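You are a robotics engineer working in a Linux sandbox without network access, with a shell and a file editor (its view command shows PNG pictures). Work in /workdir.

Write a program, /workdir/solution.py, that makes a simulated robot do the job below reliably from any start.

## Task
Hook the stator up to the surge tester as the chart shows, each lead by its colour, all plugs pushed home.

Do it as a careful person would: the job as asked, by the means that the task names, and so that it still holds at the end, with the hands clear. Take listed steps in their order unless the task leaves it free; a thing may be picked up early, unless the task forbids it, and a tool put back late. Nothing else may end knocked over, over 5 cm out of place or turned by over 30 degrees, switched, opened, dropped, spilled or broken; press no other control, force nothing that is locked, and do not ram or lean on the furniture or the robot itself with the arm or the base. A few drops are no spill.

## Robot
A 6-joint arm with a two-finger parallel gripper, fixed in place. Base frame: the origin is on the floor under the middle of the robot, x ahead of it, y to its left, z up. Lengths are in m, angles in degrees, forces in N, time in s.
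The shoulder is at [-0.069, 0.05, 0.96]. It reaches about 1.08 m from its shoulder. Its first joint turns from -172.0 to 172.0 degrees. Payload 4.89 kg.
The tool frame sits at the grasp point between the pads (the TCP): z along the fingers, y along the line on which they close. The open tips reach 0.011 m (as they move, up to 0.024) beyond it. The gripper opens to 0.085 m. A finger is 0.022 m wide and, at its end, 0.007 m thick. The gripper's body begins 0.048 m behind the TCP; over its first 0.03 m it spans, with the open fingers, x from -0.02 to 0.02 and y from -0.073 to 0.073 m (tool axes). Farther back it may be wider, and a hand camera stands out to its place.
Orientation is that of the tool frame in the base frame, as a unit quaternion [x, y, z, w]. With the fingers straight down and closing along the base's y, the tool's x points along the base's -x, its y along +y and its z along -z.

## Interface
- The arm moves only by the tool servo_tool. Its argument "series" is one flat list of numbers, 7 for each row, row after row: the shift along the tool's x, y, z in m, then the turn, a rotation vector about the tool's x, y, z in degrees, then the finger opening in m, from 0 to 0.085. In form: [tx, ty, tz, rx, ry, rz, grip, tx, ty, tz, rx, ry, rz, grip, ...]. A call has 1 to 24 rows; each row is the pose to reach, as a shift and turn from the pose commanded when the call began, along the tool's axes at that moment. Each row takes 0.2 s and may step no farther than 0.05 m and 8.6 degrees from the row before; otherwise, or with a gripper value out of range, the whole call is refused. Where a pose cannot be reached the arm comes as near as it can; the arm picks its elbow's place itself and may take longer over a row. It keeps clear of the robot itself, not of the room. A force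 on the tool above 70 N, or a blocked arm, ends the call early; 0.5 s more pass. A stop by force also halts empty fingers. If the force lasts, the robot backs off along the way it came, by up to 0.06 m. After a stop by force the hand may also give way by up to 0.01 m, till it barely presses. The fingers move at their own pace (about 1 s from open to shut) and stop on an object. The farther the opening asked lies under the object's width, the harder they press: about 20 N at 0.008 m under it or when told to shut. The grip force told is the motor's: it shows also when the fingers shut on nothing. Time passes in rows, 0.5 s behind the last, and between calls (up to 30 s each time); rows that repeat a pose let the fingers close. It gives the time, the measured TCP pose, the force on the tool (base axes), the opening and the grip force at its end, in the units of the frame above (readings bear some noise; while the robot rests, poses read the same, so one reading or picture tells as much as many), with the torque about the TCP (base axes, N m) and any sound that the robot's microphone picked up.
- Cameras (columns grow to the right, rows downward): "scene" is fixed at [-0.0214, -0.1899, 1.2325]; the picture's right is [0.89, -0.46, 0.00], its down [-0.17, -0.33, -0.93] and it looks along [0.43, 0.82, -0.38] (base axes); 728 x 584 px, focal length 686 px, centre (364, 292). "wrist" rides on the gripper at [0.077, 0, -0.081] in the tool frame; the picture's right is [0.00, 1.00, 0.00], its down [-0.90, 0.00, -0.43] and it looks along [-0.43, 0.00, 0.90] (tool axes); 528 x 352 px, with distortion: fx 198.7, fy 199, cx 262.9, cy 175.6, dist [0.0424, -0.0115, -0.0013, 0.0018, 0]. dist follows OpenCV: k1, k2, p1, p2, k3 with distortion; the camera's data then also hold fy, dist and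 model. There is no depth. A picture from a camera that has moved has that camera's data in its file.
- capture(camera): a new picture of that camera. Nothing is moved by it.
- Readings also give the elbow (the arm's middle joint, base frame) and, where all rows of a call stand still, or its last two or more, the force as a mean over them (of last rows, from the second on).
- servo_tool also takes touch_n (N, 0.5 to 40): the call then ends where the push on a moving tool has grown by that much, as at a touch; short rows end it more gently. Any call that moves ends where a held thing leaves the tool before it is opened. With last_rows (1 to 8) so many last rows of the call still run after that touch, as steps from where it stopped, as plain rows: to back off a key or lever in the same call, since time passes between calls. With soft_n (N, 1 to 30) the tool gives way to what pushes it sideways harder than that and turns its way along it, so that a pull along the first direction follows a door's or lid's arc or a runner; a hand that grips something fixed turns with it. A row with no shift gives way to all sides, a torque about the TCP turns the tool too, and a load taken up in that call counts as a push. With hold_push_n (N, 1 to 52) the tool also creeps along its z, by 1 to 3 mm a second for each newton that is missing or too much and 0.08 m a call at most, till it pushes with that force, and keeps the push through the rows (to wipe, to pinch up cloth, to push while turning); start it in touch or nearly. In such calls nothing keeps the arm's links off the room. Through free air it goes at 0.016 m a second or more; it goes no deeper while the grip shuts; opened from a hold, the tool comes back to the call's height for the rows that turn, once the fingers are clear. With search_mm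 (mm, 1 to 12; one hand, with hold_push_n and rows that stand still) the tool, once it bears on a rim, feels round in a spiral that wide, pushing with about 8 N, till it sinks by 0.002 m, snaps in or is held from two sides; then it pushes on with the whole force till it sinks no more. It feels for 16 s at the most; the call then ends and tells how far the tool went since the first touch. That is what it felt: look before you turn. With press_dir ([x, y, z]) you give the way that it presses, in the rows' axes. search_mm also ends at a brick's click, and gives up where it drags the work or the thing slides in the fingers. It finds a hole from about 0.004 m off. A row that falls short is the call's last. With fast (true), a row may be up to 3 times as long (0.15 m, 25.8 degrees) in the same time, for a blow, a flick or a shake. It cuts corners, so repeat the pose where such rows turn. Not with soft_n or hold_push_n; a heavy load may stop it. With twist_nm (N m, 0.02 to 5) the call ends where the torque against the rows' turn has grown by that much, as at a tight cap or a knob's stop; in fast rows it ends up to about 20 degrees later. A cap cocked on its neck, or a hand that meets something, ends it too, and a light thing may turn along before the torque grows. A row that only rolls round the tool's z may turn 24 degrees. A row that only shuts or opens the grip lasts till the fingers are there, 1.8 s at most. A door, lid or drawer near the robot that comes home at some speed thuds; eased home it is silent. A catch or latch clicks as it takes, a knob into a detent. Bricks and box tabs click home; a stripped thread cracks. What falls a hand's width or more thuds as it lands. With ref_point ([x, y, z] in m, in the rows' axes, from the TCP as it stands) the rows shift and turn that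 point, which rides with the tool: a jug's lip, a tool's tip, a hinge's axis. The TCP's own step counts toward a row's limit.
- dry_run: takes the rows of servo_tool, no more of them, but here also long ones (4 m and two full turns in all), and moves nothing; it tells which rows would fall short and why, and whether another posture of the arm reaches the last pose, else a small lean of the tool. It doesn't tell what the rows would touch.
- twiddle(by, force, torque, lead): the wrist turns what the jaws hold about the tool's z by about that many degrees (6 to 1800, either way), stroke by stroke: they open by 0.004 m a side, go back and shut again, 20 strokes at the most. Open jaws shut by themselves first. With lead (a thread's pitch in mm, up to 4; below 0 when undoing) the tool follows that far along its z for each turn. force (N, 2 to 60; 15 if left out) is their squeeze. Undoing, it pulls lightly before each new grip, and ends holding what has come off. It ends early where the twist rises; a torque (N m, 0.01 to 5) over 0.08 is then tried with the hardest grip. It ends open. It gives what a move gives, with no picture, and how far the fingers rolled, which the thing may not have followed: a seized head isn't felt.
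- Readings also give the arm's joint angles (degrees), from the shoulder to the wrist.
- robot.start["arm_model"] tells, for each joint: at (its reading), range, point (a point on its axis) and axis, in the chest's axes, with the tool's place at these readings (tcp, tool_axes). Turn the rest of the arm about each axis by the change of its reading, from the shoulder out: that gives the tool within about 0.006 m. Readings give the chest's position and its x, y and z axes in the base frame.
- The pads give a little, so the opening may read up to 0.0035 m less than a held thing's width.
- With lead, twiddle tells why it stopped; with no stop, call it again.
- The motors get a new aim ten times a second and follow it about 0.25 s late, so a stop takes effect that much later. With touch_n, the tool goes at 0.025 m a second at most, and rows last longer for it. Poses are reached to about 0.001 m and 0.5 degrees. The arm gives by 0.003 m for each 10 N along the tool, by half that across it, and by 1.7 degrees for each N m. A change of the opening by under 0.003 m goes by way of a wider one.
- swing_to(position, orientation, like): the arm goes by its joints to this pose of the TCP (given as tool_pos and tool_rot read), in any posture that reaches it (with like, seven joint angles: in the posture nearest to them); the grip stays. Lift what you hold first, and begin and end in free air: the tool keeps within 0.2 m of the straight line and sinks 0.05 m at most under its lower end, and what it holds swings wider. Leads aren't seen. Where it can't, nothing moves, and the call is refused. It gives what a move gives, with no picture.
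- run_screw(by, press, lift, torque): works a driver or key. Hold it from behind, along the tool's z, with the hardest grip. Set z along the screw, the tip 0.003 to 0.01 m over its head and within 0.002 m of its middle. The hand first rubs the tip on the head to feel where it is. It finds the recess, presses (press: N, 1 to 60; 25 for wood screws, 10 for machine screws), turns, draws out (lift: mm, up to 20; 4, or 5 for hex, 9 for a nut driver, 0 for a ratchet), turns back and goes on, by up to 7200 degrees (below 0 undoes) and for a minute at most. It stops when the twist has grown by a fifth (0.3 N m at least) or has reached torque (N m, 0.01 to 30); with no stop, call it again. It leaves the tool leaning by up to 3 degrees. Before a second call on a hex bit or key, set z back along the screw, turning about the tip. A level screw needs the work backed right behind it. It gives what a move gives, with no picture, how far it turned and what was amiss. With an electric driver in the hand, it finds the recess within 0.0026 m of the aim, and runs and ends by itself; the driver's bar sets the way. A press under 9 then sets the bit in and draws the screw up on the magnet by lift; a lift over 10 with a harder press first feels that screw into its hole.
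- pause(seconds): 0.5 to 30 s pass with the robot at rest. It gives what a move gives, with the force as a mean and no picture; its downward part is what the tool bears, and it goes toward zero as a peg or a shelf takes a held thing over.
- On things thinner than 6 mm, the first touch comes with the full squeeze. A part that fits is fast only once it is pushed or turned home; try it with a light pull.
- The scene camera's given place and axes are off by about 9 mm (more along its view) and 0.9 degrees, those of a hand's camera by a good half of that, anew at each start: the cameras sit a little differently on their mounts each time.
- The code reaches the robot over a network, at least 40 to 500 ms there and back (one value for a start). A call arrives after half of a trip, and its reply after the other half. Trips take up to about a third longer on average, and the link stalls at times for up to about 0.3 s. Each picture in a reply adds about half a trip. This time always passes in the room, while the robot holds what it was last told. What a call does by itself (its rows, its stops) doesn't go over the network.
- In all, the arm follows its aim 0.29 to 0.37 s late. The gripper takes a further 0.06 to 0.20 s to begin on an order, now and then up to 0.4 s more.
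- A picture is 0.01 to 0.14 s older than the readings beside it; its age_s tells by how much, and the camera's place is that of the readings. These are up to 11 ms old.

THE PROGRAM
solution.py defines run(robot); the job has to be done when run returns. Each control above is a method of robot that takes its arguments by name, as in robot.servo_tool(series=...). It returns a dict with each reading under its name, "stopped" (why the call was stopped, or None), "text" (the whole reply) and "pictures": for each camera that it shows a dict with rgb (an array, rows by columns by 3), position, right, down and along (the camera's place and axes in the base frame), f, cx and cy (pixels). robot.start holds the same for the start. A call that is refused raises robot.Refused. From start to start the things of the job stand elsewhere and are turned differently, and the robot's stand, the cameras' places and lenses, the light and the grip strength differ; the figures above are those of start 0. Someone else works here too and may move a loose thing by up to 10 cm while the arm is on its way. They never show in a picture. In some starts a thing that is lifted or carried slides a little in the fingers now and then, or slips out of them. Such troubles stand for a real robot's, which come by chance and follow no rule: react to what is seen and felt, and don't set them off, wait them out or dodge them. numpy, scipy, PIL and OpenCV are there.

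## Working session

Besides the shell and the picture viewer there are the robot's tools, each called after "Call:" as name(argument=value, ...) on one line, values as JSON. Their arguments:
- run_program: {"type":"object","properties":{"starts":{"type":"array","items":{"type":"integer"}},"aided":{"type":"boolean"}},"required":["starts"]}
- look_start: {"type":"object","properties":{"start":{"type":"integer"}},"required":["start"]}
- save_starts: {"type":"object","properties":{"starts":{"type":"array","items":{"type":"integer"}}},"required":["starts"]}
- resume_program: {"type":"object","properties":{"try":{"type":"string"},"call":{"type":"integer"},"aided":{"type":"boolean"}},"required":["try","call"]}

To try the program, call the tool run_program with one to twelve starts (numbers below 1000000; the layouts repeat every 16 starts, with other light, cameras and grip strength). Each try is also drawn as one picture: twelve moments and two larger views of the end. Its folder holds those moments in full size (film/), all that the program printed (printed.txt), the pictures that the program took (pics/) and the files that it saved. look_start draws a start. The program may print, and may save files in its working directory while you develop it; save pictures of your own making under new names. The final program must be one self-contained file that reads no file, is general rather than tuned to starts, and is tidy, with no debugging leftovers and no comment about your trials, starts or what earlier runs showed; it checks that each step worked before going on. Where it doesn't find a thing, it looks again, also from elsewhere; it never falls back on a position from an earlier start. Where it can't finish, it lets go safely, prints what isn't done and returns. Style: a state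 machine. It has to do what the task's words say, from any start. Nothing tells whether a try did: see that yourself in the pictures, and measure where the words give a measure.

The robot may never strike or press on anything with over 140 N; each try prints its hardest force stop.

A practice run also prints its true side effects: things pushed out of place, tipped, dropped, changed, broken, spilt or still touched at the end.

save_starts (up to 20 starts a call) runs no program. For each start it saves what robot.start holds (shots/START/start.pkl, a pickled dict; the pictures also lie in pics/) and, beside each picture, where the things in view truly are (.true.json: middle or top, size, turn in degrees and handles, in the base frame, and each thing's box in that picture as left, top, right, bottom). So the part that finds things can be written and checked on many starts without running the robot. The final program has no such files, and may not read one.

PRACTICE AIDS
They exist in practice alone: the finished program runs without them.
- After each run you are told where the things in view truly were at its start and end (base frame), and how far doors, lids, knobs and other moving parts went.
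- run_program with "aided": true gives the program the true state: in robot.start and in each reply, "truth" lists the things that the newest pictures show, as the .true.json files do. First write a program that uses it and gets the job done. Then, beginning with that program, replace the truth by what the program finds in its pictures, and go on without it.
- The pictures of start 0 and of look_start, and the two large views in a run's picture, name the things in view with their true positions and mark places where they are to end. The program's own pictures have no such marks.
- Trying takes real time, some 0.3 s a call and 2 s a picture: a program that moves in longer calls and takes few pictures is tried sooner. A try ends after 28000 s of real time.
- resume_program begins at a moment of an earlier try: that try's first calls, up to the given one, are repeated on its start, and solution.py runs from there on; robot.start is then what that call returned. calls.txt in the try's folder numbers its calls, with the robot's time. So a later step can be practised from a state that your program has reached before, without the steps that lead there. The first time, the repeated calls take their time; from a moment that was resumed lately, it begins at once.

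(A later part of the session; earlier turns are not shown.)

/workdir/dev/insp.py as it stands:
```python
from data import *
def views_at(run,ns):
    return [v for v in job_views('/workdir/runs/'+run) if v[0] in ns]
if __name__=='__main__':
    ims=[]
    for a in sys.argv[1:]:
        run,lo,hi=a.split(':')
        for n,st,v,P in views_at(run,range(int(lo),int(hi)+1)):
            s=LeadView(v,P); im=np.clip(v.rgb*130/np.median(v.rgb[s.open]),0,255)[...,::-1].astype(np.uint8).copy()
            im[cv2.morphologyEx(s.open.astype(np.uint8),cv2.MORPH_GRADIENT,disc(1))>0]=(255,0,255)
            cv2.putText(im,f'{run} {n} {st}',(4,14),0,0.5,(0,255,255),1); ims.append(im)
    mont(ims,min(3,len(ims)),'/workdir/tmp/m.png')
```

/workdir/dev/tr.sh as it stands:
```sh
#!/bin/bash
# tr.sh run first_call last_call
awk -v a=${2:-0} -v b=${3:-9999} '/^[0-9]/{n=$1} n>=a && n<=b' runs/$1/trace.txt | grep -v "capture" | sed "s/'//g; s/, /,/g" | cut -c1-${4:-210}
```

```bash
cd /workdir && dev/tr.sh 026_start132 80 150 140 | grep "^#\|g[0-9][0-9]" | grep -v "loose_plugs\|replace_plug" | head -40; dev/tr.sh 026_start132 199 255 140 | grep "^#\|g[0-9][0-9]" | grep -v "loose_plugs\|replace_plug"; dev/py dev/insp.py 026_start132:80:100 026_start132:199:260
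```

```text
# ===== choose FRAME green cpu8
# ===== inspect V yellow cpu8
# grasp -> pinch P[0.6685,-0.4262,0.7668] y269 t20 w17 cr0.71
# ===== grasp V yellow cpu9
# grasp -> pinch P[0.6698,-0.4262,0.7668] y261 t20 w20 cr0.43
# touch_down -> 0.0156
# ===== tow V yellow cpu9
# cable_pinch -> pinch P[0.6699,-0.3936,0.766] y-89 t10 w14 cr0.00
# free_spot -> yellow@[0.6796,-0.3064,0.7465] y269.6 p0.0
# ===== draw_out V yellow cpu10
# hook -> pinch P[0.6756,-0.4134,0.7668] y-6 t25 w0 cr0.00
102 t239.8 r5  p[0.6759,-0.4129,0.8184] F[0.5,0.3,0.8] w0.0 g20.3 
103 t242.2 r2 {touch_n: 4} p[0.6751,-0.413,0.7887] F[0.3,-0.1,0.3] w0.0 g19.9 
104 t243.5 r1 {touch_n: 4} p[0.6776,-0.4131,0.7888] F[-0.3,0.3,0.7] w0.0 g20.4 
105 t244.8 r1 {touch_n: 4} p[0.6751,-0.4128,0.7888] F[-0.4,-0.8,0.8] w0.0 g21.0 
106 t246.7 r4 {touch_n: 3} p[0.6762,-0.4121,0.7714] F[0.0,-0.7,-0.6] w0.0 g20.4 
107 t249.0 r8 {touch_n: 2} p[0.6761,-0.4119,0.7661] F[0.3,-0.1,1.4] w0.0 g20.9 {stopped: stopped in row 7: the force on the tool changed by 
108 t250.3 r1  p[0.675,-0.4114,0.7672] F[0.0,-1.0,0.5] w0.0 g20.5 
# touch_down -> -0.0008
109 t252.0 r3 {touch_n: 6} p[0.6643,-0.411,0.7668] F[0.0,-0.5,0.7] w0.0 g20.6 
110 t253.3 r1  p[0.6675,-0.4112,0.7703] F[-1.2,-0.4,0.4] w0.0 g20.2 
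111 t255.3 r4  p[0.6683,-0.4116,0.84] F[-0.3,-0.7,0.8] w0.0 g20.4 
# ===== inspect V yellow cpu10
112 t256.8 r2  p[0.6695,-0.4122,0.9] F[0.3,0.0,0.2] w0.0 g20.5 
# grasp -> pinch P[0.6622,-0.4267,0.7668] y269 t20 w20 cr1.80
# ===== grasp V yellow cpu11
# grasp -> pinch P[0.6624,-0.4268,0.7668] y269 t20 w17 cr1.68
# touch_down -> 0.0137
# ===== tow V yellow cpu11
# cable_pinch -> pinch P[0.6645,-0.3939,0.766] y-92 t10 w14 cr0.00
# free_spot -> yellow@[0.6834,-0.3268,0.7465] y269.5 p0.0
# touch_down -> -0.0003
139 t315.9 r3  p[0.6638,-0.3927,0.7675] F[0.0,-0.2,-0.0] w0.0032 g27.8 
140 t322.1 r14 {touch_n: 5} p[0.6855,-0.2815,0.7803] F[-0.3,0.5,0.2] w0.0032 g27.7 
141 t324.2 r5 {touch_n: 2.5} p[0.6862,-0.2823,0.769] F[0.4,-0.2,-0.6] w0.0032 g27.3 
# ===== inspect V yellow cpu12
# grasp -> pinch P[0.6848,-0.3162,0.7668] y275 t20 w27 cr0.10
# ===== tow V yellow cpu12
# ===== choose V yellow cpu13
# ===== inspect SENSE black cpu13
# ===== inspect SENSE black cpu14
# grasp -> pinch P[0.6361,-0.0425,0.7668] y78 t20 w17 cr4.67
# ===== grasp SENSE black cpu15
# grasp -> pinch P[0.6359,-0.0427,0.7668] y77 t20 w17 cr4.68
# touch_down -> 0.0079
# ===== tow SENSE black cpu15
# cable_pinch -> None
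# free_spot -> black@[0.6684,-0.0799,0.7465] y77.7 p0.0
# ===== draw_out SENSE black cpu16
# hook -> pinch P[0.6406,-0.0558,0.7668] y356 t25 w0 cr0.00
228 t534.1 r5  p[0.6414,-0.0567,0.8165] F[0.7,0.8,-0.3] w0.0002 g22.5 
229 t536.4 r2 {touch_n: 4} p[0.6417,-0.0535,0.7883] F[-0.8,0.2,0.5] w0.0002 g22.6 
230 t537.8 r1 {touch_n: 4} p[0.641,-0.0555,0.7893] F[0.4,0.4,-0.4] w0.0002 g22.5 
231 t539.7 r4 {touch_n: 3} p[0.6393,-0.0548,0.7736] F[0.2,0.5,0.5] w0.0002 g22.7 
232 t542.4 r8 {touch_n: 2} p[0.639,-0.0557,0.7662] F[0.4,-0.3,-0.2] w0.0002 g22.3 {stopped: stopped in row 8: the force on the tool changed 
233 t543.7 r1  p[0.6398,-0.0562,0.7673] F[0.9,0.4,0.0] w0.0002 g22.7 
# touch_down -> -0.0007
234 t545.4 r3 {touch_n: 6} p[0.6281,-0.0557,0.7665] F[0.1,0.1,0.1] w0.0002 g22.4 
235 t546.7 r1  p[0.6319,-0.0561,0.7686] F[0.3,0.3,0.2] w0.0002 g22.6 
236 t548.6 r4  p[0.6318,-0.0551,0.8411] F[-0.8,0.3,-0.3] w0.0002 g22.3 
# ===== inspect SENSE black cpu16
237 t550.1 r2  p[0.6341,-0.0547,0.9005] F[0.3,0.3,0.4] w0.0002 g22.6 
# grasp -> pinch P[0.6241,-0.0351,0.7668] y83 t20 w17 cr5.77
# ===== grasp SENSE black cpu17
# grasp -> pinch P[0.6236,-0.0409,0.7668] y82 t20 w17 cr5.53
# touch_down -> 0.0088
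# ===== tow SENSE black cpu17
# cable_pinch -> None
# free_spot -> black@[0.6576,-0.0771,0.7465] y80.9 p0.0
# ===== draw_out SENSE black cpu17
# hook -> pinch P[0.6278,-0.0544,0.7668] y3 t25 w0 cr0.00
```

View /workdir/tmp/m.png

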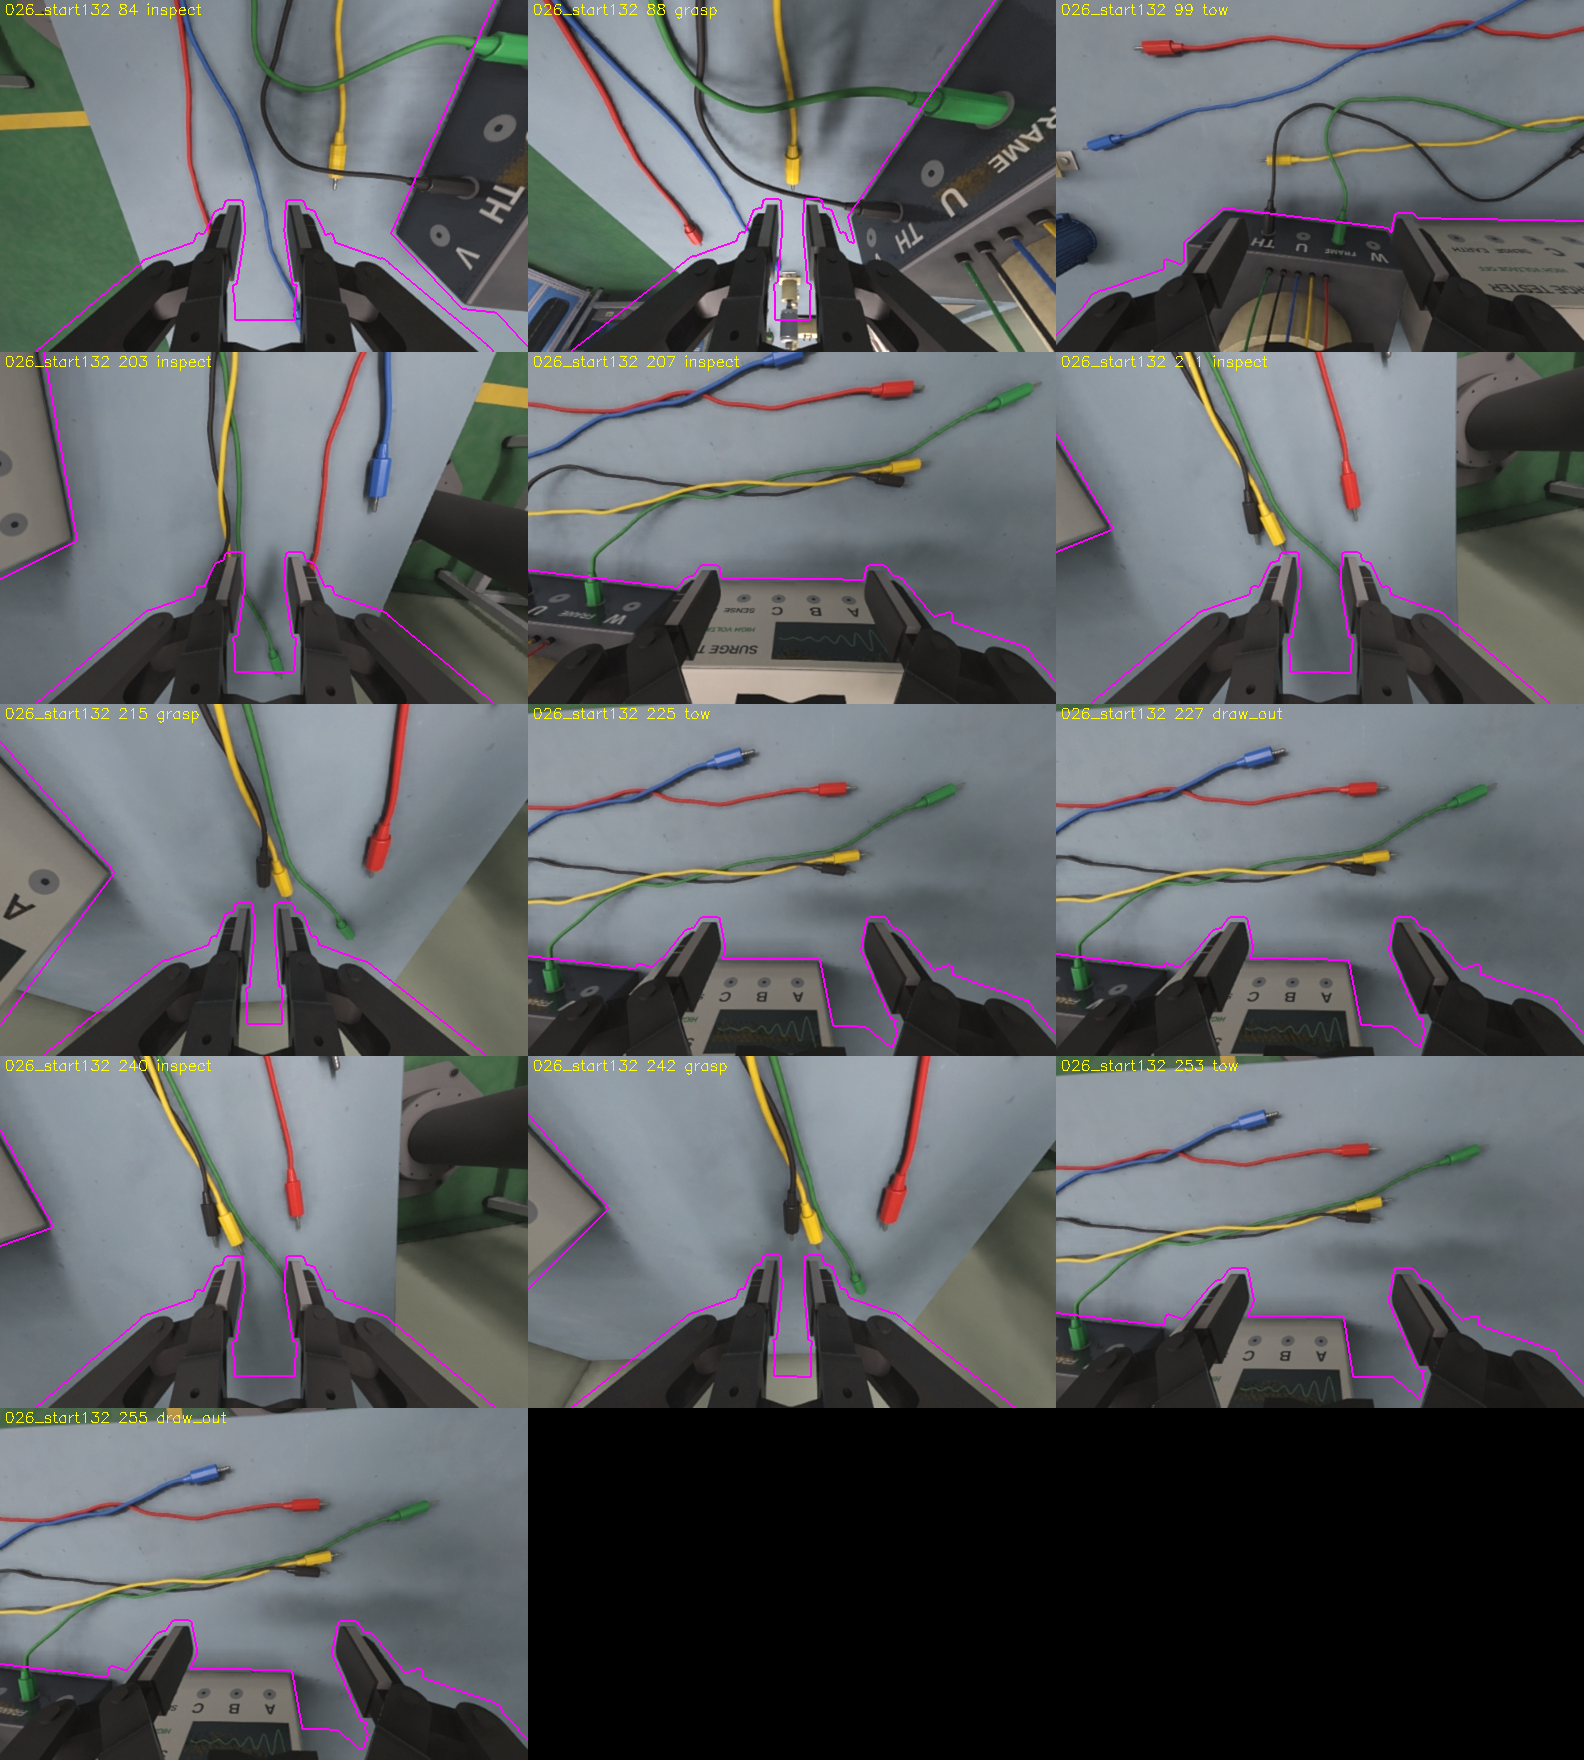

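```bash
cd /workdir && dev/tr.sh 026_start132 468 508 150 | grep -v "loose_plugs\|replace_plug\|^# fit\|clutter" | grep "^#\|g[0-9][0-9]"; dev/tr.sh 026_start133 155 172 170 | grep "^#"; dev/py dev/insp.py 026_start132:460:505 026_start133:155:170 026_start133:450:462
```

```text
# grasp -> pinch P[0.6143,-0.1606,0.7668] y121 t20 w24 cr2.35
# touch_down -> -0.0008
474 t1054.2 r3  p[0.6159,-0.1587,0.7723] F[1.2,1.5,9.7] w0.0121 g27.7 
# ===== carry B yellow cpu29
# way_round -> [P[0.6532,-0.1154,0.8884] y-3 t31]
475 t1055.8 r21 {touch_n: 4} p[0.6153,-0.1585,0.7769] F[-2.0,0.6,7.6] w0.0029 g27.8 {stopped: stopped in row 1: the force on the tool changed by as mu
# ===== lost B yellow cpu29
476 t1057.2 r1 {touch_n: 2.5} p[0.6148,-0.1584,0.7768] F[-0.5,-0.1,6.2] w0.0029 g27.6 
# is_in_place -> True
# judge -> [A,True]
# judge -> [B,True]
# judge -> [C,True]
# judge -> [SENSE,True]
# judge -> [EARTH,True]
# ===== scan B yellow cpu30
# ===== choose B yellow cpu33
# ===== inspect B yellow cpu33
# grasp -> pinch P[0.6098,-0.1546,0.7668] y117 t20 w24 cr1.68
# ===== grasp B yellow cpu33
# grasp -> pinch P[0.6097,-0.1548,0.7668] y117 t20 w24 cr1.73
# touch_down -> -0.0005
503 t1117.2 r3  p[0.6101,-0.155,0.767] F[-0.1,-0.0,0.1] w0.0127 g27.7 
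# ===== carry B yellow cpu34
# way_round -> [P[0.6529,-0.1154,0.883] y-3 t31]
504 t1123.4 r20 {touch_n: 4} p[0.6426,-0.1264,0.8665] F[0.9,-2.7,-0.9] w0.0127 g27.8 {stopped: stopped in row 18: the force on the tool changed by as 
# ===== give_back B yellow cpu34
# ===== put_down B yellow cpu34
# free_spot -> yellow@[0.6498,-0.1344,0.7465] y27.7 p0.0
# way_round -> [P[0.6379,-0.1406,0.8664] y28 t20]
506 t1126.4 r3 {touch_n: 4} p[0.6379,-0.139,0.8676] F[-0.4,-0.1,-0.3] w0.0127 g27.7 
507 t1132.5 r24 {touch_n: 2.5} p[0.6385,-0.1394,0.7681] F[0.6,0.5,0.3] w0.0127 g27.9 {stopped: stopped in row 24: the force on the tool changed by as 
# ===== choose EARTH green cpu12
# ===== inspect FRAME green cpu12
# loose_plugs -> [green@[0.1925,-0.7694,0.7465] y215.3 p-0.0 c20]
# replace_plug -> green@[0.1925,-0.7694,0.7465] y215.3 p-0.0 c20
# grasp -> pinch P[0.2006,-0.7636,0.7668] y215 t20 w20 cr1.67
# ===== grasp FRAME green cpu13
# grasp -> pinch P[0.1998,-0.7646,0.7668] y217 t20 w20 cr1.76
# touch_down -> 0.0134
# ===== tow FRAME green cpu13
# loose_plugs -> []
# ===== scan FRAME green cpu13
```

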